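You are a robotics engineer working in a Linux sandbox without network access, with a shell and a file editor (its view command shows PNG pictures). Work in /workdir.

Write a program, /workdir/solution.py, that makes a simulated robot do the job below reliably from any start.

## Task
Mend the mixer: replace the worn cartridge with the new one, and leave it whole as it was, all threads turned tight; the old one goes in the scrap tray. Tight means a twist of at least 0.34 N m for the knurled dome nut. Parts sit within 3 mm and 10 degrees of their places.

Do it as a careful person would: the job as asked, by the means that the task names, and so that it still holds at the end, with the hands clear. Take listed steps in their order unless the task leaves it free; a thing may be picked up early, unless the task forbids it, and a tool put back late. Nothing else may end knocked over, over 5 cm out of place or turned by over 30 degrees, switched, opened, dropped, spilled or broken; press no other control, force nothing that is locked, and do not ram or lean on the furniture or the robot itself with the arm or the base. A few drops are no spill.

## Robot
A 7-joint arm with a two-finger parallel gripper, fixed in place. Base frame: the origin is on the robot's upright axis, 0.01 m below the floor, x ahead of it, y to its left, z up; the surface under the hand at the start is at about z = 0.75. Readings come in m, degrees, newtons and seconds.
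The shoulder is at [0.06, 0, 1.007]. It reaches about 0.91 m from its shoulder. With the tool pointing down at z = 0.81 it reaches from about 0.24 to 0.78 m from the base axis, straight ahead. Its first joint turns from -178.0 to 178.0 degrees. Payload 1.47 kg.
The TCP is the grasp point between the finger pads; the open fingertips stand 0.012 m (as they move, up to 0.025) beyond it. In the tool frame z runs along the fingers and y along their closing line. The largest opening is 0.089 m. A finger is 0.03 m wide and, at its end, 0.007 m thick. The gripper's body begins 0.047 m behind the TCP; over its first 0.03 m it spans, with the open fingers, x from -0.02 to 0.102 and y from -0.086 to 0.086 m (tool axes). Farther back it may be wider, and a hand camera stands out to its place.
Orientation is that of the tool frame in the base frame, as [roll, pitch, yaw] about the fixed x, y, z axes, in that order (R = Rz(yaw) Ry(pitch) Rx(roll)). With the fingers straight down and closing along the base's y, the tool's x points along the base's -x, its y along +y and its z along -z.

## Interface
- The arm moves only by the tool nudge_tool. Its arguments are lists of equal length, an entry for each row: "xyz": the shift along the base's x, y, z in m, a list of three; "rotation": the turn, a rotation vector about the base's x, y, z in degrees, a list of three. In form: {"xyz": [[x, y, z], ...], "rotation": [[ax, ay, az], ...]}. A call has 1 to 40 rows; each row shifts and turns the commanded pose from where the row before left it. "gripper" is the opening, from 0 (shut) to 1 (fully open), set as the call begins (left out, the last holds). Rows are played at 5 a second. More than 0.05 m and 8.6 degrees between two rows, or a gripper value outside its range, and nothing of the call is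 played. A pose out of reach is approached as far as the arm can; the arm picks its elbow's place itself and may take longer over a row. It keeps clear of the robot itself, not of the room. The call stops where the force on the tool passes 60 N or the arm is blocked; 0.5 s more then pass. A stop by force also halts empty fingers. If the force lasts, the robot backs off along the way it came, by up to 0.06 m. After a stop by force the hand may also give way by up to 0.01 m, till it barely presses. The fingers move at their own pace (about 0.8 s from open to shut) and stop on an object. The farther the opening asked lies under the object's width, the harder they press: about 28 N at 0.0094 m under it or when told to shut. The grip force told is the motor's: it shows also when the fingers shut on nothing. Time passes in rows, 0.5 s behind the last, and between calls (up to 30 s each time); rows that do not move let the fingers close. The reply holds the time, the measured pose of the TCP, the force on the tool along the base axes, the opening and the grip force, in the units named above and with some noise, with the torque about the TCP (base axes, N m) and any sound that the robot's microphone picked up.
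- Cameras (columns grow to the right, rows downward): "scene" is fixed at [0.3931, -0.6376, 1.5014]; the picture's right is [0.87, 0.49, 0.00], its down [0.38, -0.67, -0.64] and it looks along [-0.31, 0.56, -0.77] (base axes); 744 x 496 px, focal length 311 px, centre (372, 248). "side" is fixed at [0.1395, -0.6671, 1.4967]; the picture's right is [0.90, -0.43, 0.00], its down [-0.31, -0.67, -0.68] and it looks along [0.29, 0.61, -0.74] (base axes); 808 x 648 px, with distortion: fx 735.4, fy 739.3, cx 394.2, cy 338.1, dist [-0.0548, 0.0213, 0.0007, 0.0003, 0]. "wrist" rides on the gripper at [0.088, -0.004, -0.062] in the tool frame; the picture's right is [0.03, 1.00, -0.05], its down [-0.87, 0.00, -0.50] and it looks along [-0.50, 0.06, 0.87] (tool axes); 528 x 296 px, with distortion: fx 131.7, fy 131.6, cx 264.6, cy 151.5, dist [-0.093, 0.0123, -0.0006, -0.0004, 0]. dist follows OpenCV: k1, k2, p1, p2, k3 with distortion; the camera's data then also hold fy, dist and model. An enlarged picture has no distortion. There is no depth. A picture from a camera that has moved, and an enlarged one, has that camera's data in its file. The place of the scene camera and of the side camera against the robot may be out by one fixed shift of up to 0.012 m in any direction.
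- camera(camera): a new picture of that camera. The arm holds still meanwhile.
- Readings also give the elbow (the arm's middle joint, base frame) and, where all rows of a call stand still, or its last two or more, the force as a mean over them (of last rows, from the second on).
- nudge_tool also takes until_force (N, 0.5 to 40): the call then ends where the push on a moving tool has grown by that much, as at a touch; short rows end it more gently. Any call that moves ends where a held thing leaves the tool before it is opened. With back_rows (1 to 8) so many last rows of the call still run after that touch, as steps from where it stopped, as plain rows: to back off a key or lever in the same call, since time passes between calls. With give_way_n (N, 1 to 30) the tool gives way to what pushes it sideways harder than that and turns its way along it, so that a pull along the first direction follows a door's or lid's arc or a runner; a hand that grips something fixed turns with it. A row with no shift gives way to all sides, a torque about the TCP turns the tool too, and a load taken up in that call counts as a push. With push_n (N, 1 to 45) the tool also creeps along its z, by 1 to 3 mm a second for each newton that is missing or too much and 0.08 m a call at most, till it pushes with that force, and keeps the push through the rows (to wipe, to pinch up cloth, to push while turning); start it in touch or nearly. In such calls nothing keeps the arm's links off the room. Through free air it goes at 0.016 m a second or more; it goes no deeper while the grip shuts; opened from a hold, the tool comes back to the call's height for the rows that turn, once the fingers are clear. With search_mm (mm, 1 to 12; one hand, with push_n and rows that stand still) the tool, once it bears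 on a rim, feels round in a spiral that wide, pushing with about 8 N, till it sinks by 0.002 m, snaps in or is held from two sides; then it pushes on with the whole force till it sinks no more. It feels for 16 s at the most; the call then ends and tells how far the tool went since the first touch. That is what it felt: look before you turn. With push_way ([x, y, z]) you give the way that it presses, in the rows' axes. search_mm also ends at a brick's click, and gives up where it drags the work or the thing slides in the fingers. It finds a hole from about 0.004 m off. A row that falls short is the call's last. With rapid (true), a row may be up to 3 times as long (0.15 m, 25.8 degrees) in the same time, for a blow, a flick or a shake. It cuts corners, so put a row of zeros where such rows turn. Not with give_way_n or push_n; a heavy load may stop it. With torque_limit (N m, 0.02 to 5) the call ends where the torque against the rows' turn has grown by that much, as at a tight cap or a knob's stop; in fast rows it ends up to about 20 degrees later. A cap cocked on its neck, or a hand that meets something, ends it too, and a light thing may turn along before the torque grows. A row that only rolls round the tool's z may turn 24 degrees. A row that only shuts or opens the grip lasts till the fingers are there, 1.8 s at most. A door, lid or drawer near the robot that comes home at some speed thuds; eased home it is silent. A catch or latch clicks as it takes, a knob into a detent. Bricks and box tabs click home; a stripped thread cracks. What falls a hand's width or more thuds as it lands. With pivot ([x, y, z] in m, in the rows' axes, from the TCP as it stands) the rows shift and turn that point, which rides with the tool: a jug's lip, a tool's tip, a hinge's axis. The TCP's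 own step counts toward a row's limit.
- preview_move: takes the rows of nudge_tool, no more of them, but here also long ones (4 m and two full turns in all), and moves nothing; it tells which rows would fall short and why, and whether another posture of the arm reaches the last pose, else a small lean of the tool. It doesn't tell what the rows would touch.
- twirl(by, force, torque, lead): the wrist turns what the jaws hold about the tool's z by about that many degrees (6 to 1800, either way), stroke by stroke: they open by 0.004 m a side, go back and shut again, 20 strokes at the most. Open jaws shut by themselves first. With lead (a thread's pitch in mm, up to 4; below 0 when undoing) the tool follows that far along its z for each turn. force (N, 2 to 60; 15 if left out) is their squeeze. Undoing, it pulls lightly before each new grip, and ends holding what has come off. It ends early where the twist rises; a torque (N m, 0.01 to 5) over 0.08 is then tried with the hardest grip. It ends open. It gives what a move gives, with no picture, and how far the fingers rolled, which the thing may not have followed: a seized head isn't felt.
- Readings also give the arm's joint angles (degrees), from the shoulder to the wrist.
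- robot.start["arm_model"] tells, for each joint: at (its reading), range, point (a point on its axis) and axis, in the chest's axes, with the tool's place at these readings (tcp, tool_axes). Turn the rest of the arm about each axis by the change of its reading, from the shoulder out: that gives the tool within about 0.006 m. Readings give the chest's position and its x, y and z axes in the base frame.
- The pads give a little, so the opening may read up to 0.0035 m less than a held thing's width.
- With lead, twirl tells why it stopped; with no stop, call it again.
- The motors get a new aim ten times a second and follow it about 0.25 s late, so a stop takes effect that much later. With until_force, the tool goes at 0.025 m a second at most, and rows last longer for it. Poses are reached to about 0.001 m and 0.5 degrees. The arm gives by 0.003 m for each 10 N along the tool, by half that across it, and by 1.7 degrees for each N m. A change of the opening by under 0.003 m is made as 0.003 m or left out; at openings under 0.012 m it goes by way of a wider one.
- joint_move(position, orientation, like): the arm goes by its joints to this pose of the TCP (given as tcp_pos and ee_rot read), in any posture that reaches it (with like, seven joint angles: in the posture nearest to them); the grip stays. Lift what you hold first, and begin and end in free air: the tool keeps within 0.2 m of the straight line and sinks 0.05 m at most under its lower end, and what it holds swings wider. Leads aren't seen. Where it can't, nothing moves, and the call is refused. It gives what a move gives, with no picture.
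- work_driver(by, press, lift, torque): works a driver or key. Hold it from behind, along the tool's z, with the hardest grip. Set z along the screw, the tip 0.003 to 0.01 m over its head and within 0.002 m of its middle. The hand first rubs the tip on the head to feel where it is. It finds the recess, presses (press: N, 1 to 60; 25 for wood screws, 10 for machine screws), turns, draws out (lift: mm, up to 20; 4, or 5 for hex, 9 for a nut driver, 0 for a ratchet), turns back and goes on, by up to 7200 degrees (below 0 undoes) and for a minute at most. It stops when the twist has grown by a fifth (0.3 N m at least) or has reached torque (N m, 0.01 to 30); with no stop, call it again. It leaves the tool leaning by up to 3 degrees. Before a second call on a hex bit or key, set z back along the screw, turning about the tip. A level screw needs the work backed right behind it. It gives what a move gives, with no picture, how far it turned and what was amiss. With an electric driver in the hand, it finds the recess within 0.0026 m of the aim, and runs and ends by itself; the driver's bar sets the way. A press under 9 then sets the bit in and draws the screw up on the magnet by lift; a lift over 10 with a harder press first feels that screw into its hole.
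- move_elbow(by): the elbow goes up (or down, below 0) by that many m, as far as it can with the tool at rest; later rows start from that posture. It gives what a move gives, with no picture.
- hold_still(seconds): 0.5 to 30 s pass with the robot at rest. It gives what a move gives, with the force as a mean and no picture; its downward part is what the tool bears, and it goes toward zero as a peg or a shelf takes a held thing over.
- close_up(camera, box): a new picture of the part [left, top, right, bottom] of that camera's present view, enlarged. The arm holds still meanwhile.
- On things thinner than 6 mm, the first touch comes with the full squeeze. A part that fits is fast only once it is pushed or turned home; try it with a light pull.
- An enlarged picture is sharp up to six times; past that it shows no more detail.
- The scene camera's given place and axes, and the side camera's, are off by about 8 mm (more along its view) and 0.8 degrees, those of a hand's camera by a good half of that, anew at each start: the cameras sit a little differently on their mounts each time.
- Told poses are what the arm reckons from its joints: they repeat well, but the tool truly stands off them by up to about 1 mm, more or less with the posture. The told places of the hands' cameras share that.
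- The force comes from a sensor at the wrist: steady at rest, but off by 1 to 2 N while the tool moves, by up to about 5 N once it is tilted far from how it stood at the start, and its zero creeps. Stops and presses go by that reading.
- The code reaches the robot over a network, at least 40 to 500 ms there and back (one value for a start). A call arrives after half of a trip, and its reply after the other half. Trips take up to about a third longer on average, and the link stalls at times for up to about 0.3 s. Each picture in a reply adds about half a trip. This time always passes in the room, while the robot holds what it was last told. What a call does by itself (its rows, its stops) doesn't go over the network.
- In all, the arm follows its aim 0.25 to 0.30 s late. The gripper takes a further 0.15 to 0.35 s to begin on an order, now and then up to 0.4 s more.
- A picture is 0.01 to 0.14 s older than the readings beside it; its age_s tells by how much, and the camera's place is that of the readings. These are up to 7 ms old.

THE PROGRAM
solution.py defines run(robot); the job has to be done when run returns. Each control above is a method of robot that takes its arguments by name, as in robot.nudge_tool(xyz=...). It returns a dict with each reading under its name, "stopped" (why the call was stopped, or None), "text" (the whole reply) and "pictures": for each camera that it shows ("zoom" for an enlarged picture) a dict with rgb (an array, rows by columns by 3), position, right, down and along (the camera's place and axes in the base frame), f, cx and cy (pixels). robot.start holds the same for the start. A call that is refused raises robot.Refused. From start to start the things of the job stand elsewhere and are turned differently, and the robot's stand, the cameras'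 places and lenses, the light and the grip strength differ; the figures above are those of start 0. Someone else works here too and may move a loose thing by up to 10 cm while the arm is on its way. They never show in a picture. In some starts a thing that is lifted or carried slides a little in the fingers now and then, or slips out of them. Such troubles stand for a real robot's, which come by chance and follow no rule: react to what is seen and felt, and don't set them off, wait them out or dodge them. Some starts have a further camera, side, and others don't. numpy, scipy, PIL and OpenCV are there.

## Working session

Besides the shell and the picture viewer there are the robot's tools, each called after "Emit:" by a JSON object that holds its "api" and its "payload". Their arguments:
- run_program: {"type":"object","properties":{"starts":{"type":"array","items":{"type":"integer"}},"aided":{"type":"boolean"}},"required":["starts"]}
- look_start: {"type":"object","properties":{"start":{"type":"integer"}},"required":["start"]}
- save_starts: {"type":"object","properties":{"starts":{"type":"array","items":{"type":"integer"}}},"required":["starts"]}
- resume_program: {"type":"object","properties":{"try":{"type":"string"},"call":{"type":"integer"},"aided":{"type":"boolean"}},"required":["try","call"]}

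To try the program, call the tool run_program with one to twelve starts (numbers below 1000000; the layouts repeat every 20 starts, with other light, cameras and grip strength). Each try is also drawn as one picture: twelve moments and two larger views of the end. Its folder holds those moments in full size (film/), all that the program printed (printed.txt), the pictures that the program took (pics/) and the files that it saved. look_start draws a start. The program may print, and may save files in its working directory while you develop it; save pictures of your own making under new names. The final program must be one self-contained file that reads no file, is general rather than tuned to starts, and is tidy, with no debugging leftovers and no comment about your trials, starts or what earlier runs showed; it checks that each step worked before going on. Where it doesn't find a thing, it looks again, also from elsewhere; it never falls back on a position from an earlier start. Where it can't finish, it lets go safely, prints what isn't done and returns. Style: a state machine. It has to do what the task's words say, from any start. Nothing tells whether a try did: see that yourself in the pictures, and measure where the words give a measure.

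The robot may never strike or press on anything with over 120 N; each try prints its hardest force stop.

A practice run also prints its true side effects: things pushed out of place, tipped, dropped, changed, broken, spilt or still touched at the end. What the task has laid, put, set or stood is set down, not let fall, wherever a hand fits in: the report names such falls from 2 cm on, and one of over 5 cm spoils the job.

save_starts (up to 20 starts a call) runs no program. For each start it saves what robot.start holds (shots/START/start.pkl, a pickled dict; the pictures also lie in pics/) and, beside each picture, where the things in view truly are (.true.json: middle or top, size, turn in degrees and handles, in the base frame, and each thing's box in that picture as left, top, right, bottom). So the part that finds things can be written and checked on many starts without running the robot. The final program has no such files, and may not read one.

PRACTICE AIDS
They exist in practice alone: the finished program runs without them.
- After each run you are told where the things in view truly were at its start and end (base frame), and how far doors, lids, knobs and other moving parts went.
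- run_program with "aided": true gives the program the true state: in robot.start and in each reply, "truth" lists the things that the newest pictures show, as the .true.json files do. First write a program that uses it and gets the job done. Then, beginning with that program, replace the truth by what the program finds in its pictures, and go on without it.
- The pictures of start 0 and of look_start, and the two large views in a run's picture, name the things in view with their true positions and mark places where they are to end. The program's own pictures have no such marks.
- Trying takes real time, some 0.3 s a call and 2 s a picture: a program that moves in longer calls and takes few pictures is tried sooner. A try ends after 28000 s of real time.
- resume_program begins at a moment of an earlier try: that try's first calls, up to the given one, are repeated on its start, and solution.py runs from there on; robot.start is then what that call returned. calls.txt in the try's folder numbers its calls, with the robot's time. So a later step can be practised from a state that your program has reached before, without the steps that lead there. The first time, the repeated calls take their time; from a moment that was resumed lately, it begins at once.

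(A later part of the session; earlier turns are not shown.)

```bash
cd /workdir
cat > dev/arm.py <<'E'
import math

import cv2
import numpy as np
from scipy import ndimage, optimize
from scipy.spatial.transform import Rotation

UP = np.array([0.0, 0.0, 1.0])
SHOULDER = np.array([0.06, 0.0])
FULL_GAP = 0.0888


def wrap(angle):
    return (angle + 180.0) % 360.0 - 180.0


def turn(axes, *angles):
    return Rotation.from_euler(axes, angles if len(axes) > 1 else angles[0], degrees=True).as_matrix()


def bearing(vector):
    return math.degrees(math.atan2(vector[1], vector[0]))


def azimuth(point):
    return bearing(np.asarray(point[:2]) - SHOULDER)


def reach(point):
    return float(np.linalg.norm(np.asarray(point[:2]) - SHOULDER))


def polar(angle, radius, z):
    return np.append(SHOULDER, z) + radius * turn("z", angle)[:, 0]


def at_height(point, z):
    return np.array([point[0], point[1], z])


def fingers_down(heading, pitch=0.0, roll=0.0):
    """Tool axes with the fingers down and the camera's side towards the heading."""
    return turn("z", heading) @ np.diag([1.0, -1.0, -1.0]) @ turn("yx", pitch, roll)


def tip_length(gap):
    """How far the fingertips stand beyond the TCP at this opening."""
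    return float(np.interp(gap, [0.0, 0.02, 0.034, 0.05, 0.07, FULL_GAP],
                           [0.0244, 0.0246, 0.0240, 0.0223, 0.0181, 0.0117]))


class Arm:
    """Absolute moves, grips and presses on top of nudge_tool."""

    def __init__(self, robot):
        self.robot = robot
        self.sounds = []
        self.zero = np.zeros(3)
        self._read(robot.start)
        self._sync()

    def _read(self, reply):
        self.p = np.array(reply["tcp_pos"], float)
        self.R = turn("xyz", *reply["ee_rot"])
        self.gap = reply["finger_gap"]
        self.joints = np.array(reply["joint angles"], float)
        self.force = np.array(reply.get("mean force", reply["contact_force"]), float) - self.zero
        self.torque = np.array(reply["wrist_torque"], float)
        self.stopped = reply["stopped"]
        if reply.get("heard"):
            self.sounds.append(str(reply["heard"]))

    def _sync(self):
        self.aim_p, self.aim_R = self.p.copy(), self.R.copy()

    @property
    def heading(self):
        return bearing(self.aim_R[:, 0])

    def _play(self, poses, **options):
        for first in range(0, len(poses), 40):
            xyz, rotation = [], []
            for p, R in poses[first:first + 40]:
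                xyz.append((p - self.aim_p).tolist())
                rotation.append(Rotation.from_matrix(R @ self.aim_R.T).as_rotvec(degrees=True).tolist())
                self.aim_p, self.aim_R = p, R
            self._read(self.robot.nudge_tool(xyz=xyz, rotation=rotation, **options))
            if self.stopped:
                self._sync()
                return False
        return True

    def move(self, p, R=None, step=0.04, settle=0, gap=None, **options):
        """Goes round the shoulder to a pose, never turning the wrist through its end."""
        p = np.asarray(p, float)
        R = self.aim_R if R is None else R
        ends = []
        for point, axes in ((self.aim_p, self.aim_R), (p, R)):
            heading = bearing([axes[0, 0] - axes[1, 1], axes[1, 0] + axes[0, 1]])
            lean = Rotation.from_matrix(fingers_down(heading).T @ axes).as_rotvec(degrees=True)
            ends.append(np.r_[azimuth(point), reach(point), point[2], wrap(heading - azimuth(point)), lean])
        span = ends[1] - ends[0]
        length = math.hypot(math.radians(span[0]) * max(ends[0][1], ends[1][1]), span[1], span[2])
        rows = max(1, math.ceil(length / step), math.ceil((abs(span[0] + span[3]) + np.linalg.norm(span[4:])) / 8.2))
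        poses = []
        for share in np.linspace(0, 1, rows + 1)[1:]:
            e = ends[0] + share * span
            poses.append((polar(*e[:3]), fingers_down(e[0] + e[3]) @ Rotation.from_rotvec(e[4:], degrees=True).as_matrix()))
        if gap is not None:
            options["gripper"] = min(1.0, gap / FULL_GAP)
        return self._play(poses + [poses[-1]] * settle, **options)

    def shift(self, by, **options):
        return self.move(self.aim_p + by, **options)

    def roll(self, angle, rise=0.0, rate=22.0, **options):
        """Turns about the tool's own axis, anticlockwise as seen from the wrist."""
        shares = np.linspace(0, 1, math.ceil(abs(angle) / rate) + 1)[1:]
        return self._play([(self.aim_p - k * rise * self.aim_R[:, 2], self.aim_R @ turn("z", -k * angle))
                           for k in shares], **options)

    def swing(self, p, R):
        """Goes by the joints to a pose, into the posture with the elbow up."""
        like = [azimuth(p), 0, 0, 100, 0, 80, wrap(azimuth(p) - bearing(R[:, 0]))]
        self._read(self.robot.joint_move(position=[float(v) for v in p], like=like,
                                         orientation=Rotation.from_matrix(R).as_euler("xyz", degrees=True).tolist()))
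        self._sync()

    def rest(self, rows=3):
        return self._play([(self.aim_p, self.aim_R)] * rows)

    def grip(self, gap):
        return self._play([(self.aim_p, self.aim_R)] * 2, gripper=min(1.0, gap / FULL_GAP))

    def tare(self):
        self.zero = self.zero + self.force
        self.force = np.zeros(3)
E
cat > dev/proxy.py <<'E'


import pickle as _pk, time as _time
class _Proxy:
    def __init__(s,r):
        s._r=r; s.start=r.start; s.Refused=r.Refused; s.n=0; s.log=[]; s.tag=''; s.T={}; s.extra=None; s.t0=_time.time()
        s._keep('start',{},r.start)
    def _keep(s,name,k,r):
        for t in r.get('truth') or []: s.T[t['name']]=t
        e={a:b for a,b in r.items() if a!='pictures'}; e.update(n=s.n,call=name,args=k,tag=s.tag,wall=_time.time()-s.t0,pictures={})
        if s.extra: e['extra']=s.extra()
        for c,p in r['pictures'].items():
            q=dict(p); q['rgb']=cv2.imencode('.png',np.ascontiguousarray(p['rgb']))[1]; e['pictures'][c]=q
        s.log.append(e)
    def __getattr__(s,name):
        f=getattr(s._r,name)
        def g(**k):
            s.n+=1
            try: r=f(**k)
            except s.Refused as e:
                print(s.n,name,'REFUSED',e); raise
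            s._keep(name,k,r); return r
        return g
    def save(s): _pk.dump(s.log,open('log.pkl','wb'))
_run=run
def run(robot):
    p=_Proxy(robot)
    try: _run(p)
    finally: p.save()
E
cat > dev/aided.py <<'E'


def press(a, P, R, n=7):
    u = turn('z', azimuth(a.p))[:, 0]; k = 0.00055 * (reach(a.p) / 0.37) ** 1.0
    for i in range(n):
        e = P * UP - a.force
        if abs(e[2]) < 2.5 and np.hypot(e[0], e[1]) < 2.5: break
        e[2] = np.clip(e[2], -15, 10 if i == 0 else 15)
        d = -(0.00017 * at_height(e, 0) + 0.0002 * e[2] * u + UP * (k * e[2] + 0.00015 * (e @ u)))
        a.shift(d, step=0.003, settle=3)

def run(robot):
    a = Arm(robot); T = robot.T
    robot.extra = lambda: dict(aim_p=a.aim_p, aim_R=a.aim_R, p=a.p, R=a.R, gap=a.gap)
    w = robot.start['pictures']['wrist']
    cR = a.R.T @ np.array([w['right'], w['down'], w['along']]).T; cp = a.R.T @ (w['position'] - a.p)
    def zoom(P, rad, tag):
        robot.tag = tag
        q = cR.T @ (a.R.T @ (P - a.p) - cp); h = rad / np.linalg.norm(q) * np.linalg.norm(q) ** 2 / q[2] ** 2
        x = q[:2] / q[2] + h * np.array([[-1, 0], [1, 0], [0, -1], [0, 1]]); r2 = (x * x).sum(1)[:, None]
        px = x * (1 + w['dist'][0] * r2 + w['dist'][1] * r2 * r2) * w['f'] + [w['cx'], w['cy']]
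        lo = np.maximum(px.min(0), 0); hi = np.minimum(px.max(0), [528, 296])
        robot.close_up(camera='wrist', box=[int(lo[0]), int(lo[1]), int(hi[0]), int(hi[1])])
    b = T['mixer body']; s = b['size'][0] / 0.165; z0 = b['foot_top_z'][0]
    def axis():
        b = T['mixer body']; h = b['yaw'] + 90
        return at_height(np.array(b['centre']) + 0.0315 * s * turn('z', h)[:, 0], z0), h
    def lever():
        b = T['mixer lever']; h = b['yaw'] + 90
        return at_height(np.array(b['centre']) + 0.0315 * s * turn('z', h)[:, 0], b['foot_top_z'][0]), h
    def foot(n): return at_height(T[n]['centre'], T[n]['foot_top_z'][0])
    def down(p, R, gap=None):
        a.move(p + 0.015 * UP, R, step=0.025, gap=gap); a.move(p, R, step=0.005, settle=2)
    def held(tag):
        if a.gap < 0.004:
            print('LOST', tag, robot.n)
            for i in range(3):
                a.move(at_height(a.p, z0 + 0.25), fingers_down(azimuth(a.p) + 60 * (i - 1)), settle=2, gap=1); zoom(at_height(a.p, z0), 0.12, 'lost')
            robot.camera(camera='scene'); raise StopIteration
    def carry(p, R, tag):
        a.move(at_height(a.p, hi), step=0.03); held(tag); a.move(at_height(p, hi), R); held(tag)
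    c, h = axis(); az = azimuth(c); hi = z0 + 0.205 * s
    a.swing(polar(az - 40, 0.45, 1.06), fingers_down(az - 40, 30))
    for d in (-40, 0, 40):
        a.move(polar(az + d + 10, 0.45, 1.06), fingers_down(az + d + 10, 30), settle=1)
        robot.tag = 'survey'; robot.camera(camera='wrist')
        if d == 0:
            robot.tag = 'tile'
            for v0, v1 in ((-0.85, 0.1), (-0.1, 0.85)):
                robot.close_up(camera='wrist', box=[200, int(max(0, w['cy'] + v0 * w['f'])), 328, int(min(296, w['cy'] + v1 * w['f']))])
    cap = c + 0.145 * s * UP
    for dh, pitch, roll, dist, off in ((0, 0, 0, .14, (0, 0, 0)), (100, 0, 0, .05, (0, 0, 0)), (100, 0, 20, .06, (0, 0, 0)), (0, 25, 0, .06, (0, 0, 0)), (-100, 0, -20, .06, (0, 0, 0)), (-100, 0, 0, .05, (0, 0, 0)),
                                       (0, 0, 0, .05, (0, .07, 0)), (0, 0, 0, .05, (0, -.07, 0)), (0, 0, 0, .045, (0, 0, 0))):
        R = fingers_down((h if dh == 0 else az) + dh, pitch, roll)
        a.move(cap - dist * R[:, 2] + R @ off, R, settle=2); zoom(cap, 0.03, 'calib')
        if dist > .1: zoom(cap - 0.1 * UP, 0.12, 'mixer_wide')
    zoom(cap - 0.06 * UP, 0.09, 'mixer')
    obst = [(np.array(t.get('centre', t.get('top'))[:2]), {'mixer body': .11, 'new cartridge': .11, 'fct scrap': .09, 'green t-shirt': .12}.get(n)) for n, t in T.items()]
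    obst = [o for o in obst if o[1]]; ends = [np.array(T['new cartridge']['centre'][:2]), np.array(T['fct scrap']['top'][:2])]
    def spot():
        best = None
        for x in np.arange(.1, .75, .01):
            for y in np.arange(-.5, .65, .01):
                q = np.array([x, y]); m = min(np.linalg.norm(q - o) - r for o, r in obst)
                L = T['mixer leaflet']; u = turn('z', L['yaw'] + 90)[:2, 0]; dl = (np.array(L['centre'][:2]) - q) @ u
                m = min(m, dl - .16, (q - c[:2]) @ u + .12)
                if not .38 < reach(q) < .66: continue
                sc = min(m, .07) - .05 * np.linalg.norm(q - c[:2])
                if best is None or sc > best[0]: best = (sc, q)
        obst.append((best[1], .04)); return at_height(best[1], z0)
    try:
        # lever off
        robot.tag = 'lever_off'
        l, h = lever(); l = at_height(foot('knurled dome nut'), l[2]); R = fingers_down(h); gl = 0.002 + tip_length(0.0405 * s)
        down(l + gl * UP, R, 0.065); a.tare(); a.grip(0); zoom(a.p, 0.04, 'lever_hand0')
        a.shift(0.024 * UP, step=0.003, until_force=16); held('lever')
        ls = spot(); Rl = fingers_down(T['mixer leaflet']['yaw'] + 90)
        carry(ls, Rl, 'lever'); a.move(ls + (gl + 0.012) * UP, settle=2); held('lever'); zoom(a.p, 0.04, 'lever_hand1')
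        a.shift(-0.025 * UP, step=0.002, until_force=3); a.grip(0.07); a.move(at_height(a.p, hi))
        # nut off
        c, h = axis(); a.move(at_height(c, hi), fingers_down(h)); a.move(c + 0.17 * s * UP, settle=2); zoom(c + 0.1 * s * UP, 0.05, 'nut_on')
        c = at_height(foot('knurled dome nut'), z0); nz = foot('knurled dome nut')[2]; D = 0.0504 * s; gn = 0.002 + tip_length(D)
        robot.tag = 'loosen'
        R = fingers_down(az - 20); down(at_height(c, nz + 0.0205 * s + 0.0012 + tip_length(0.94 * D)), R, D + 0.012); a.tare(); p0 = a.aim_p
        a.grip(0); press(a, 35, R)
        for i in range(12): a.roll(2.5, rate=1.3)
        a.roll(15, rate=5); a.move(p0, step=0.005); a.grip(D + 0.012); zoom(c + 0.1 * s * UP, 0.05, 'loosened')
        robot.tag = 'unscrew'; z = nz + gn; c = at_height(foot('knurled dome nut'), z0)
        for i in range(8):
            a.roll(-135 - wrap(a.heading - az)); a.move(at_height(c, z), step=0.01, settle=2); a.tare(); a.grip(0)
            a.roll(270, rise=0.0011, rate=15, torque_limit=0.3); z += 0.0011
            a.shift(0.003 * UP, settle=3)
            if a.force[2] > -2.5: break
            a.shift(-0.003 * UP); a.grip(D + 0.012)
        print('strokes', i + 1)
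        a.shift(0.012 * UP, until_force=5); a.move(at_height(c, hi), step=0.015, settle=2); held('nut'); a.roll(-135); zoom(a.p - 0.005 * UP, 0.04, 'nut_hand0')
        ns = spot(); carry(ns, Rl, 'nut'); a.move(ns + (gn + 0.012) * UP, settle=2); held('nut'); zoom(a.p - 0.005 * UP, 0.04, 'nut_hand1')
        a.shift(-0.025 * UP, step=0.002, until_force=3); a.grip(0.075); a.move(at_height(a.p, hi))
        # worn out
        c, h = axis(); a.move(at_height(c, hi), fingers_down(h)); a.move(c + 0.17 * s * UP, settle=2); zoom(c + 0.1 * s * UP, 0.05, 'worn_in')
        robot.tag = 'worn'; f = foot('worn cartridge'); gc = 0.048 * s + 0.0245; h = T['worn cartridge']['yaw'] + 90
        down(f + gc * UP, fingers_down(h), 0.035); a.tare(); a.grip(0); zoom(a.p - 0.035 * UP, 0.04, 'worn_hand0')
        a.shift(0.03 * UP, step=0.004, until_force=14); held('worn')
        t = np.array(T['fct scrap']['top']); carry(t, fingers_down(azimuth(t)), 'worn'); zoom(t, 0.12, 'scrap'); t = np.array(T['fct scrap']['top'])
        a.move(t + (gc + 0.03) * UP, settle=2); held('worn'); zoom(a.p - 0.035 * UP, 0.04, 'worn_hand1')
        a.shift(-0.04 * UP, step=0.003, until_force=3); a.grip(0.06); a.move(at_height(a.p, hi), settle=1); zoom(t, 0.08, 'worn_tray')
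        c, h = axis(); a.move(at_height(c, hi), fingers_down(h), gap=1); a.move(c + 0.14 * s * UP, settle=2); zoom(c + 0.085 * s * UP, 0.05, 'empty'); a.move(at_height(c, hi))
        # new in
        f = foot('new cartridge'); a.move(at_height(f, hi), fingers_down(azimuth(f)), settle=2); zoom(f + 0.03 * UP, 0.09, 'new_wide')
        a.move(at_height(f, hi) - 0.088 * a.R[:, 0] - 0.06 * UP, settle=2); zoom(f + 0.04 * UP, 0.04, 'new_top')
        hn = T['new cartridge']['yaw'] + 90; f = foot('new cartridge')
        k = 0 if abs(wrap(hn - azimuth(f))) < 140 else min((90, -90), key=lambda k: abs(wrap(h + k - az)))
        a.move(f + (gc + 0.04) * UP, fingers_down(hn + k), settle=2); zoom(f + 0.035 * UP, 0.045, 'new'); f = foot('new cartridge'); hn = T['new cartridge']['yaw'] + 90
        a.move(f + (gc + 0.04) * UP, fingers_down(hn + k))
        down(f + gc * UP, None, 0.035); a.grip(0); zoom(a.p - 0.04 * UP, 0.04, 'new_hand0')
        carry(c, fingers_down(h + k), 'new'); a.move(c + (0.105 * s + gc) * UP, settle=2); zoom(a.p - 0.05 * UP, 0.05, 'new_hand1'); held('new')
        robot.tag = 'insert'; c, h = axis(); d = at_height(c - foot('new cartridge'), 0); print('k', k, 'new off', d.round(4), T['new cartridge']['tilt'])
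        a.shift(d * (np.linalg.norm(d) > 0.0015), settle=2); a.tare(); a.shift(-0.04 * s * UP, step=0.003, until_force=5); a.rest(); press(a, 16, R, 4)
        a.grip(0.04); a.move(c + (0.143 * s + 0.0245) * UP, fingers_down(h)); a.grip(0); a.tare(); a.shift(-0.02 * UP, step=0.002, until_force=3); a.rest(); press(a, 25, R, 4)
        a.move(c + 0.17 * s * UP, gap=0.075, settle=3); zoom(c + 0.1 * s * UP, 0.05, 'new_in'); a.move(at_height(c, hi))
        # nut on
        f = foot('knurled dome nut'); a.move(at_height(f, hi), Rl, settle=2); zoom(f, 0.13, 'nut_wide'); f = foot('knurled dome nut')
        a.move(f + 0.08 * UP, settle=2); zoom(f + 0.015 * UP, 0.045, 'nut'); f = foot('knurled dome nut')
        a.move(f + 0.08 * UP); down(f + gn * UP, None); a.grip(0); zoom(a.p - 0.005 * UP, 0.04, 'nut_hand2')
        c, h = axis(); carry(c, fingers_down(az), 'nut'); zoom(a.p - 0.03 * UP, 0.06, 'nut_hand3'); c = at_height(foot('new cartridge'), z0); a.roll(135)
        robot.tag = 'screw'; a.move(c + (0.14 * s + gn) * UP, settle=2); a.tare(); held('nut'); a.shift(-0.06 * s * UP, step=0.004, until_force=3); z = a.p[2]
        for i in range(7):
            a.move(at_height(c, z - 0.002), settle=2)
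            done = not a.roll(-270, rise=-0.0011, rate=7, torque_limit=0.2); z = a.p[2]
            a.grip(D + 0.012)
            if done: break
            a.roll(135 - wrap(a.heading - az)); a.move(at_height(c, z)); a.grip(0)
        robot.tag = 'tighten'; a.roll(15 - wrap(a.heading - az)); zoom(c + 0.1 * s * UP, 0.05, 'tighten'); c = at_height(foot('knurled dome nut'), z0)
        a.move(at_height(c, z0 + (0.083 + 0.0205) * s + 0.0012 + tip_length(0.94 * D)), settle=2); a.tare(); p0 = a.aim_p; t0 = a.torque[2]
        a.grip(0); press(a, 38, R)
        for i in range(12):
            a.roll(-3, rate=1.5); tm = a.torque[2] - t0; ts = []
            for j in range(6 if tm > 0.25 else 1): a.rest(1); ts.append(a.torque[2] - t0)
            print('  tq', round(tm, 2), np.round(np.mean(ts), 2), np.round(np.std(ts), 2), a.force.round(0), a.gap)
            if (np.mean(ts) > 0.45 and len(ts) > 1) or a.force[2] < 25: break
        a.move(p0, step=0.005); a.grip(0.075); a.move(c + 0.17 * s * UP, fingers_down(h), settle=2); zoom(c + 0.1 * s * UP, 0.05, 'nut_on2'); a.move(at_height(c, hi))
        # lever on
        f, hl = lever(); a.move(at_height(f, hi), fingers_down(hl), settle=2); zoom(f, 0.13, 'lever_wide'); f, hl = lever()
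        a.move(f + 0.08 * UP, fingers_down(hl), settle=2); zoom(f + 0.025 * UP, 0.05, 'lever'); f, hl = lever()
        a.move(f + 0.08 * UP, fingers_down(hl)); down(f + gl * UP, None); a.grip(0); zoom(a.p, 0.04, 'lever_hand2')
        c, h = axis(); c = at_height(foot('new cartridge'), z0); carry(c, fingers_down(h), 'lever'); a.move(c + (0.142 * s + gl) * UP, settle=2); zoom(a.p, 0.04, 'lever_hand3'); held('lever')
        robot.tag = 'lever_on'; print('lever', T['mixer lever']['tilt']); a.tare(); a.shift(-0.03 * UP, step=0.002, until_force=4)
        if a.p[2] - gl - z0 > 0.127 * s: print('search'); a.move(a.aim_p, settle=8, push_n=10, search_mm=4); a._sync()
        a.rest(); press(a, 10, R, 3)
        a.grip(0.065); a.move(c + (0.16 * s + 0.0245) * UP); a.grip(0); a.tare(); a.shift(-0.025 * UP, step=0.002, until_force=3); a.rest(); press(a, 35, R, 5)
        a.move(c + 0.19 * s * UP, gap=1, settle=3); zoom(c + 0.14 * s * UP, 0.04, 'end'); a.move(at_height(c, 1.05))
    except StopIteration: pass
    print(a.sounds, 'wall', round(robot.log[-1]['wall']))
E
cat dev/arm.py dev/aided.py dev/proxy.py > solution.py; python3 -c "
import solution as S
print(S.fingers_down(0,30).round(2), S.fingers_down(0,30)@[-.5,0,.866])"
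```

```text
[[ 0.87  0.    0.5 ]
 [ 0.   -1.    0.  ]
 [ 0.5   0.   -0.87]] [-1.27018922e-05  0.00000000e+00 -9.99978000e-01]
```

Emit:
{"api": "run_program", "payload": {"starts": [2,12], "aided": true}}

```text
start 2: the program ran to its end; ended at 494 s after 256 calls; force stops 0; side effects: fct scrap was pushed out of place; picture: runs/013_start2/film.png
truly, at the start (base frame, m): mixer body middle [0.441, 0.184, 0.783], turned -44.0 degrees; new cartridge middle [0.357, 0.388, 0.775], turned 101.0 degrees; knurled dome nut middle [0.464, 0.208, 0.839], turned -44.0 degrees; mixer lever middle [0.441, 0.184, 0.876], turned -44.0 degrees; fct scrap top [0.636, -0.151, 0.74], turned -62.0 degrees
truly, at the end (base frame, m): 
strokes 4
k 0 new off [-0.0082 -0.0218  0.    ] 4
  tq 0.04 0.03 0.0 [-3. -1.  9.] 0.0
LOST lever 249
['pop'] wall 473

start 12: the program ran to its end; ended at 498 s after 299 calls; force stops 0; side effects: none; picture: runs/013_start12/film.png
truly, at the start (base frame, m): mixer body middle [0.479, 0.465, 0.781], turned -51.0 degrees; new cartridge middle [0.325, 0.428, 0.773], turned 68.0 degrees; knurled dome nut middle [0.504, 0.485, 0.835], turned -51.0 degrees; mixer lever middle [0.479, 0.465, 0.871], turned -51.0 degrees; fct scrap top [0.674, 0.097, 0.74], turned -36.0 degrees; white spares tray middle [0.308, 0.422, 0.741], turned -36.0 degrees; scrap tray middle [0.674, 0.097, 0.747], turned -36.0 degrees
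truly, at the end (base frame, m): mixer body middle [0.459, 0.504, 0.781], turned -105.0 degrees; new cartridge middle [0.489, 0.496, 0.836], turned -109.0 degrees; knurled dome nut middle [0.49, 0.496, 0.835], turned 85.0 degrees; mixer lever middle [0.624, 0.335, 0.752], turned 29.0 degrees; worn cartridge middle [0.675, 0.097, 0.773], turned -81.0 degrees; fct scrap top [0.674, 0.097, 0.74], turned -36.0 degrees; mixer leaflet middle [0.678, 0.574, 0.861], turned -43.0 degrees; white spares tray middle [0.308, 0.422, 0.741], turned -36.0 degrees; green t-shirt middle [0.279, 0.799, 0.771], its own corners (two of the hem, then the upper outer ends) [[0.222, 0.743, 0.739], [0.26, 0.811, 0.737], [0.364, 0.745, 0.737], [0.186, 0.804, 0.738]], the middle of its top edge [0.381, 0.832, 0.737], 17% lying open
strokes 5
k 0 new off [-0.      0.0011  0.    ] 0
  tq 0.36 0.21 0.05 [-1. -3. 39.] 0.0104
  tq 0.36 0.24 0.04 [-2. -3. 39.] 0.0104
  tq 0.34 0.23 0.04 [-1. -4. 39.] 0.0107
  tq 0.31 0.22 0.04 [-1. -4. 39.] 0.0111
  tq 0.16 0.12 0.0 [-1. -1. 39.] 0.0115
  tq 0.23 0.19 0.0 [-2. -2. 38.] 0.0115
  tq 0.2 0.17 0.0 [-2. -2. 38.] 0.0118
  tq 0.19 0.16 0.0 [-1. -2. 39.] 0.0118
  tq 0.15 0.12 0.0 [-2. -2. 38.] 0.0126
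  tq 0.15 0.13 0.0 [-1. -1. 38.] 0.0126
  tq 0.13 0.1 0.0 [-2. -2. 38.] 0.0126
  tq 0.08 0.04 0.0 [-2. -2. 38.] 0.0126
LOST lever 292
['pop'] wall 602
```

```bash
cd /workdir; ls runs; ls -la runs/*start12
```

```text
002_start0
003_start0
004_start0
005_start0
006_start0
007_start0
008_start0
009_start0
010_start0
011_start0
012_start0
013_start12
013_start2
total 13824
drwxr-xr-x  4 agent agent     4096 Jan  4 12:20 .
drwxr-xr-x 15 agent agent     4096 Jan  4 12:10 ..
-rw-r--r--  1 agent agent     6589 Jan  1  1970 calls.txt
drwxr-xr-x  2 agent agent     4096 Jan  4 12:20 film
-rw-r--r--  1 agent agent  1738742 Jan  1  1970 film.png
-rw-r--r--  1 agent agent 12363474 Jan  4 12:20 log.pkl
drwxr-xr-x  2 agent agent     4096 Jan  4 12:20 pics
-rw-r--r--  1 agent agent      564 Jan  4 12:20 printed.txt
-rw-r--r--  1 agent agent    18436 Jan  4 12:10 solution.py
```

```bash
cd /workdir; cat > lv.py <<'E'
import pickle,sys,numpy as np
SH={'mixer body':'B','new cartridge':'N','worn cartridge':'W','knurled dome nut':'U','mixer lever':'L','fct scrap':'S'}
def line(e):
    a={k:(round(v,2) if isinstance(v,float) else v) for k,v in e['args'].items() if k not in('xyz','rotation','position','orientation','like')}
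    s=f"{e['n']} {e['tag'][:9]} "+','.join(f'{k[:4]}={v}' for k,v in a.items())
    if 'xyz' in e['args']:
        d=np.sum(e['args']['xyz'],0)*1000; r=np.sum(e['args']['rotation'],0)
        s+=' d(%.0f,%.0f,%.0f;%.0f)'%(*d,r[2])
    if 'tcp_pos' in e:
        s+=' p(%.1f,%.1f,%.1f) y%.0f g%.1f F(%.0f,%.0f,%.1f) T%.2f'%(*np.array(e['tcp_pos'])*1000,e['ee_rot'][2],e['finger_gap']*1000,*e.get('mean force',e['contact_force']),e['wrist_torque'][2])
    if e['stopped']: s+=' STOP:'+e['stopped'][:42]
    if e.get('heard'): s+=' HEARD:'+str(e['heard'])
    return s
def tr(t):
    c=np.array(t.get('centre',t.get('top')))*1000
    return f"{SH[t['name']]}(%.0f,%.0f,%.0f;%.0f,t%s)"%(*c,t['yaw'],t.get('tilt',0))
if __name__=='__main__':
    L=pickle.load(open(f'runs/{sys.argv[1]}/log.pkl','rb')); lo,hi=int(sys.argv[2]),int(sys.argv[3]); only=len(sys.argv)>4
    last={}
    for e in L:
        ch=[]
        for t in e.get('truth') or []:
            if t['name'] in SH and last.get(t['name'])!=tr(t): last[t['name']]=tr(t); ch.append(tr(t))
        if lo<=e['n']<=hi and (not only or e['stopped'] or e.get('heard') or e['pictures']): print(line(e),' '.join(ch))
E
python3 lv.py 013_start2 24 135 | cut -c1-210
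```

```text
24 calib came=wrist,box=[167, 113, 241, 191] 
25 calib  d(-101,97,0;0) p(414.4,257.0,938.4) y46 g88.7 F(-0,0,0.0) T0.00 
26 calib came=wrist,box=[330, 112, 406, 192] 
27 calib  d(50,-49,-5;-0) p(464.9,208.3,933.5) y46 g88.7 F(0,-0,0.2) T0.00 
28 calib came=wrist,box=[249, 119, 325, 194] 
29 mixer came=wrist,box=[203, 40, 366, 204] 
30 lever_off grip=0.73 d(0,0,-35;-0) p(464.7,208.4,898.6) y46 g64.9 F(0,0,0.2) T0.01 
31 lever_off  d(0,0,-15;0) p(464.8,208.3,883.2) y46 g64.9 F(0,-0,0.3) T0.01 
32 lever_off grip=0.0 d(0,0,0;0) p(464.5,208.6,882.9) y46 g42.5 F(-0,0,0.2) T0.01 HEARD:pop L(441,184,875;-44,t0)
33 lever_han came=wrist,box=[218, 132, 361, 271] 
34 lever_han unti=16 d(0,0,24;0) p(464.3,208.6,884.5) y46 g42.5 F(0,0,0.1) T0.01 STOP:stopped in row 2: the force on the tool ch L(441,184,877;-44,t0)
35 lever_han  d(0,0,66;-0) p(464.3,208.3,950.4) y46 g42.5 F(0,-0,-0.6) T0.00 L(441,183,943;-44,t0)
36 lever_han  d(126,-129,0;-10) p(590.9,80.4,950.5) y36 g42.5 F(0,1,0.1) T-0.01 L(564,59,943;-54,t0)
37 lever_han  d(0,-0,-178;0) p(589.9,80.1,772.9) y36 g42.5 F(0,0,-0.6) T0.00 L(563,59,764;-54,t2)
38 lever_han came=wrist,box=[218, 132, 361, 271] 
39 lever_han unti=3 d(0,0,-25;0) p(590.8,80.2,761.7) y36 g42.5 F(0,0,0.8) T0.01 STOP:stopped in row 9: the force on the tool ch L(564,59,753;-54,t2)
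40 lever_han grip=0.79 d(0,0,0;0) p(590.7,80.2,761.7) y36 g70.0 F(0,0,0.2) T0.00 L(564,60,754;-54,t0)
41 lever_han  d(-0,0,189;0) p(589.7,79.6,950.5) y36 g70.0 F(0,0,-0.1) T0.01 
42 lever_han  d(-127,128,0;10) p(463.4,207.7,950.7) y46 g70.0 F(1,-0,0.3) T0.01 
43 lever_han  d(0,0,-37;0) p(463.6,207.0,913.7) y46 g70.0 F(0,0,0.1) T0.01 
44 nut_on came=wrist,box=[232, 82, 340, 190] W(463,207,841;-44,t0)
45 loosen grip=0.73 d(0,0,-31;-39) p(463.3,207.6,882.4) y7 g65.3 F(0,-0,0.5) T0.01 
46 loosen  d(0,0,-15;0) p(463.2,207.6,867.9) y7 g65.3 F(0,-0,0.4) T0.02 
47 loosen grip=0.0 d(0,0,0;0) p(463.3,207.8,868.1) y7 g50.3 F(0,-0,0.4) T0.02 
48 loosen  d(-2,-1,-7;0) p(463.2,207.7,868.1) y7 g50.3 F(-3,-0,12.3) T-0.03 
49 loosen  d(-3,-1,-11;-0) p(463.0,207.7,868.1) y7 g50.3 F(-6,-3,28.8) T-0.01 
50 loosen  d(-2,-1,-6;0) p(462.8,207.6,868.0) y7 g50.3 F(-6,-2,37.4) T-0.03 
51 loosen  d(-1,-0,0;0) p(462.8,207.6,868.0) y7 g50.3 F(-3,-3,35.2) T0.00 
52 loosen  d(-1,-0,-1;-0) p(462.8,207.6,868.0) y7 g50.3 F(-3,-2,36.2) T-0.01 
53 loosen  d(-0,-0,0;0) p(462.8,207.6,868.0) y7 g50.3 F(-3,-2,36.2) T-0.02 
54 loosen  d(-0,-0,0;-0) p(462.7,207.5,868.0) y7 g50.3 F(-1,0,35.3) T-0.04 
55 loosen  d(0,0,0;2) p(462.7,207.5,867.9) y10 g50.3 F(-1,0,35.5) T-0.05 U(464,208,839;-41,t0)
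56 loosen  d(0,0,0;2) p(462.7,207.4,867.9) y12 g50.3 F(0,-1,35.0) T0.02 U(464,208,839;-39,t0)
57 loosen  d(0,0,0;2) p(462.7,207.4,867.9) y15 g50.3 F(0,-0,34.6) T-0.03 U(464,208,839;-36,t0)
58 loosen  d(0,0,0;2) p(462.8,207.4,867.9) y17 g50.3 F(0,-0,34.8) T0.02 U(464,208,839;-34,t0)
59 loosen  d(0,0,0;2) p(462.7,207.4,867.8) y20 g50.3 F(-2,0,35.5) T-0.02 U(464,208,839;-31,t0)
60 loosen  d(0,0,0;2) p(462.7,207.5,867.7) y22 g50.3 F(-1,0,35.4) T-0.04 U(464,208,839;-29,t0)
61 loosen  d(0,0,0;2) p(462.7,207.5,867.6) y25 g50.3 F(-1,0,35.3) T-0.03 U(464,208,839;-26,t0)
62 loosen  d(0,0,0;3) p(462.7,207.6,867.5) y27 g50.7 F(0,1,33.0) T-0.04 U(464,208,839;-24,t0)
63 loosen  d(0,0,0;2) p(462.8,207.6,867.5) y30 g50.7 F(-0,0,33.3) T-0.04 U(464,208,839;-21,t0)
64 loosen  d(0,0,0;3) p(462.7,207.6,867.4) y32 g50.7 F(0,0,33.5) T-0.04 U(464,208,839;-19,t0)
65 loosen  d(0,0,0;2) p(462.7,207.6,867.4) y34 g50.7 F(0,0,33.4) T-0.04 U(464,208,839;-16,t0)
66 loosen  d(0,0,0;2) p(462.7,207.6,867.4) y37 g50.7 F(0,0,33.4) T-0.04 U(464,208,839;-13,t0)
67 loosen  d(0,0,0;15) p(462.7,207.6,867.4) y52 g50.7 F(-0,1,33.8) T-0.04 U(464,208,839;2,t0)
68 loosen  d(9,4,23;0) p(463.1,208.0,867.5) y52 g50.7 F(-2,2,1.1) T-0.02 
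69 loosen grip=0.73 d(0,0,0;0) p(464.2,207.4,867.5) y52 g64.9 F(-1,1,0.7) T0.01 
70 loosened came=wrist,box=[216, 100, 358, 241] 
71 unscrew  d(0,0,0;-160) p(463.7,207.4,868.0) y-108 g64.9 F(0,-0,0.5) T0.01 
72 unscrew  d(0,0,-21;-0) p(463.6,207.5,846.8) y-108 g64.9 F(0,0,0.4) T0.01 
73 unscrew grip=0.0 d(0,0,0;0) p(462.9,208.0,847.0) y-108 g52.7 F(-1,1,1.1) T-0.02 
74 unscrew torq=0.3 d(0,0,1;270) p(463.1,207.6,848.3) y162 g52.7 F(-1,3,0.1) T0.00 U(464,208,840;-88,t0)
75 unscrew  d(0,0,3;-0) p(463.0,207.5,848.4) y162 g52.7 F(1,4,-5.0) T0.01 
76 unscrew  d(0,0,-3;0) p(463.1,207.6,848.3) y162 g52.7 F(-1,4,-0.6) T0.00 
77 unscrew grip=0.73 d(0,0,0;0) p(463.7,208.0,848.5) y162 g64.9 F(-0,1,0.6) T0.00 
78 unscrew  d(0,0,0;-270) p(463.5,207.8,848.8) y-108 g64.9 F(0,0,0.6) T0.01 
79 unscrew  d(0,0,0;-0) p(463.5,207.7,848.7) y-108 g64.9 F(0,-0,0.6) T0.00 
80 unscrew grip=0.0 d(0,0,0;0) p(462.9,208.2,848.8) y-108 g52.7 F(-1,1,1.1) T-0.02 
81 unscrew torq=0.3 d(0,0,1;270) p(463.0,207.5,850.0) y162 g52.7 F(-2,2,0.9) T-0.03 U(464,208,841;-178,t0)
82 unscrew  d(0,0,3;-0) p(463.0,207.5,850.0) y162 g52.7 F(0,3,-5.2) T-0.02 
83 unscrew  d(0,0,-3;0) p(463.0,207.5,850.0) y162 g52.7 F(-2,2,1.0) T-0.01 
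84 unscrew grip=0.73 d(0,0,0;0) p(463.9,207.0,849.8) y162 g64.9 F(-1,1,0.7) T0.01 
85 unscrew  d(0,0,0;-270) p(464.0,207.7,850.9) y-108 g64.9 F(0,0,0.3) T0.01 
86 unscrew  d(0,0,0;-0) p(463.9,207.8,850.7) y-108 g64.9 F(0,-0,0.6) T0.01 
87 unscrew grip=0.0 d(0,0,0;0) p(462.9,208.2,850.8) y-108 g52.7 F(-2,1,1.2) T-0.01 B(441,184,783;-43,t0) W(463,207,841;-43,t0)
88 unscrew torq=0.3 d(0,0,1;270) p(463.2,207.7,852.1) y162 g52.7 F(-1,0,0.9) T0.03 U(464,208,843;92,t0)
89 unscrew  d(0,0,3;0) p(463.2,207.7,852.1) y162 g52.7 F(1,2,-5.3) T0.02 
90 unscrew  d(0,0,-3;0) p(463.2,207.7,852.1) y162 g52.7 F(-1,0,0.3) T0.03 
91 unscrew grip=0.73 d(0,0,0;0) p(463.2,207.7,852.1) y162 g64.9 F(-0,-0,0.4) T0.00 
92 unscrew  d(0,0,0;-270) p(463.7,207.4,852.0) y-108 g64.9 F(-0,-0,0.3) T0.01 
93 unscrew  d(0,0,0;-0) p(463.7,207.5,851.9) y-108 g64.9 F(0,-0,0.5) T0.01 
94 unscrew grip=0.0 d(0,0,0;0) p(462.9,208.0,852.3) y-108 g52.7 F(-2,1,1.0) T0.00 
95 unscrew torq=0.3 d(0,0,1;270) p(463.2,207.8,853.6) y162 g52.7 F(-2,2,-0.2) T0.01 U(464,208,844;2,t0)
96 unscrew  d(0,0,3;0) p(463.2,207.6,856.4) y162 g52.7 F(0,-0,-0.3) T0.01 U(464,208,847;2,t0)
97 unscrew unti=5 d(0,0,12;0) p(463.6,207.6,868.8) y162 g52.7 F(0,-0,-0.3) T0.01 U(465,208,859;2,t0)
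98 unscrew  d(0,0,85;0) p(463.2,207.7,953.8) y162 g52.7 F(0,-0,0.1) T0.01 U(464,208,944;2,t0)
99 unscrew  d(0,0,0;-135) p(463.7,207.3,953.4) y27 g52.7 F(0,-0,-0.2) T0.01 U(465,207,944;-133,t0)
100 nut_hand0 came=wrist,box=[221, 129, 358, 262] 
101 nut_hand0  d(-0,-1,0;0) p(463.7,207.2,953.4) y27 g52.7 F(0,-0,-0.1) T0.00 
102 nut_hand0  d(-264,283,0;9) p(200.2,489.3,953.5) y36 g52.7 F(0,-0,-0.4) T0.01 U(201,490,944;-124,t0)
103 nut_hand0  d(0,0,-179;0) p(199.8,489.5,774.3) y36 g52.7 F(0,0,-0.5) T0.01 U(201,490,764;-124,t0)
104 nut_hand1 came=wrist,box=[221, 129, 358, 262] U(201,491,765;-124,t0)
105 nut_hand1 unti=3 d(0,0,-25;0) p(199.6,489.6,761.7) y36 g52.7 F(0,-0,0.8) T0.01 STOP:stopped in row 9: the force on the tool ch U(200,491,752;-124,t0)
106 nut_hand1 grip=0.84 d(0,0,0;0) p(199.6,489.6,761.7) y36 g74.8 F(0,-0,0.7) T0.01 
107 nut_hand1  d(0,0,189;0) p(199.7,488.9,950.4) y36 g74.8 F(1,-0,0.4) T0.01 
108 nut_hand1  d(264,-281,0;11) p(463.2,207.5,950.5) y47 g74.8 F(0,0,0.1) T0.02 
109 nut_hand1  d(0,0,-37;0) p(463.4,207.8,913.7) y47 g74.8 F(1,-0,0.2) T0.01 
110 worn_in came=wrist,box=[232, 83, 340, 191] 
111 worn grip=0.39 d(-1,-1,-18;-0) p(462.7,206.7,895.5) y47 g34.7 F(0,-0,0.7) T0.01 
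112 worn  d(0,0,-15;0) p(463.0,206.7,880.4) y47 g34.7 F(0,-0,0.6) T0.01 
113 worn grip=0.0 d(0,0,0;0) p(462.7,207.2,880.7) y47 g9.2 F(-0,0,0.9) T0.05 W(463,207,841;-43,t1)
114 worn_hand came=wrist,box=[234, 110, 342, 218] 
115 worn_hand unti=14 d(0,0,30;0) p(463.8,207.0,883.0) y47 g9.2 F(2,1,-7.6) T0.03 STOP:stopped in row 5: the force on the tool ch B(443,185,784;-43,t1) W(465,207,843;-43,t1)
116 worn_hand  d(0,0,68;-0) p(462.8,205.9,951.4) y47 g9.2 F(0,-0,-13.2) T0.01 B(443,184,850;-43,t3) W(463,206,912;-43,t1)
117 worn_hand  d(172,-358,0;-62) p(635.1,-151.5,949.8) y-15 g9.2 F(0,0,-12.8) T-0.02 B(606,-145,849;-104,t2) W(635,-152,910;-105,t0)
118 scrap came=wrist,box=[204, 13, 360, 167] B(606,-146,849;-105,t3) W(636,-154,911;-105,t0)
119 scrap  d(0,0,-106;0) p(649.8,-156.6,898.5) y-15 g9.2 F(-7,-0,51.0) T0.02 STOP:stopped in row 5: the arm was blocked; the B(619,-148,803;-104,t1) W(650,-157,862;-105,t1) S(648,-152,740;-62,t0)
120 worn_hand came=wrist,box=[234, 112, 342, 219] B(619,-148,803;-105,t1)
121 worn_hand unti=3 d(0,0,-40;-0) p(649.8,-156.7,898.6) y-15 g9.2 F(0,-0,-8.9) T0.00 STOP:stopped in row 3: the force on the tool ch 
122 worn_hand grip=0.68 d(0,0,0;0) p(650.0,-156.9,898.8) y-15 g60.5 F(-0,-0,-1.4) T0.01 B(620,-148,803;-105,t1) W(651,-157,862;-105,t1) S(649,-153,740;-62,t0)
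123 worn_hand  d(0,-0,52;0) p(650.0,-157.1,951.0) y-15 g60.5 F(0,-0,0.3) T0.01 
124 worn_tray came=wrist,box=[234, 56, 332, 153] 
125 worn_tray grip=1.0 d(2,0,0;-0) p(651.3,-156.1,950.4) y-15 g88.7 F(0,-0,0.4) T0.00 
126 worn_tray  d(0,0,-68;-0) p(651.7,-156.6,882.6) y-15 g88.7 F(0,-0,0.3) T0.00 
127 empty came=wrist,box=[228, 88, 344, 205] 
128 empty  d(0,0,68;0) p(652.0,-156.0,951.3) y-15 g88.7 F(0,-1,0.6) T0.01 
129 empty  d(-295,545,0;68) p(357.0,388.1,950.7) y53 g88.7 F(-0,-0,0.2) T0.01 
130 new_wide came=wrist,box=[220, 36, 347, 161] 
131 new_wide  d(-53,-70,-61;0) p(304.0,317.3,890.0) y53 g88.7 F(0,-0,0.2) T0.01 
132 new_top came=wrist,box=[231, 0, 341, 82] 
133 new_top  d(53,70,-35;138) p(357.1,388.3,854.0) y-169 g88.7 F(0,-0,0.1) T0.01 
134 new came=wrist,box=[238, 87, 332, 181] 
135 new  d(0,0,0;0) p(357.1,388.2,854.1) y-169 g88.7 F(-0,-0,0.2) T0.01 
```

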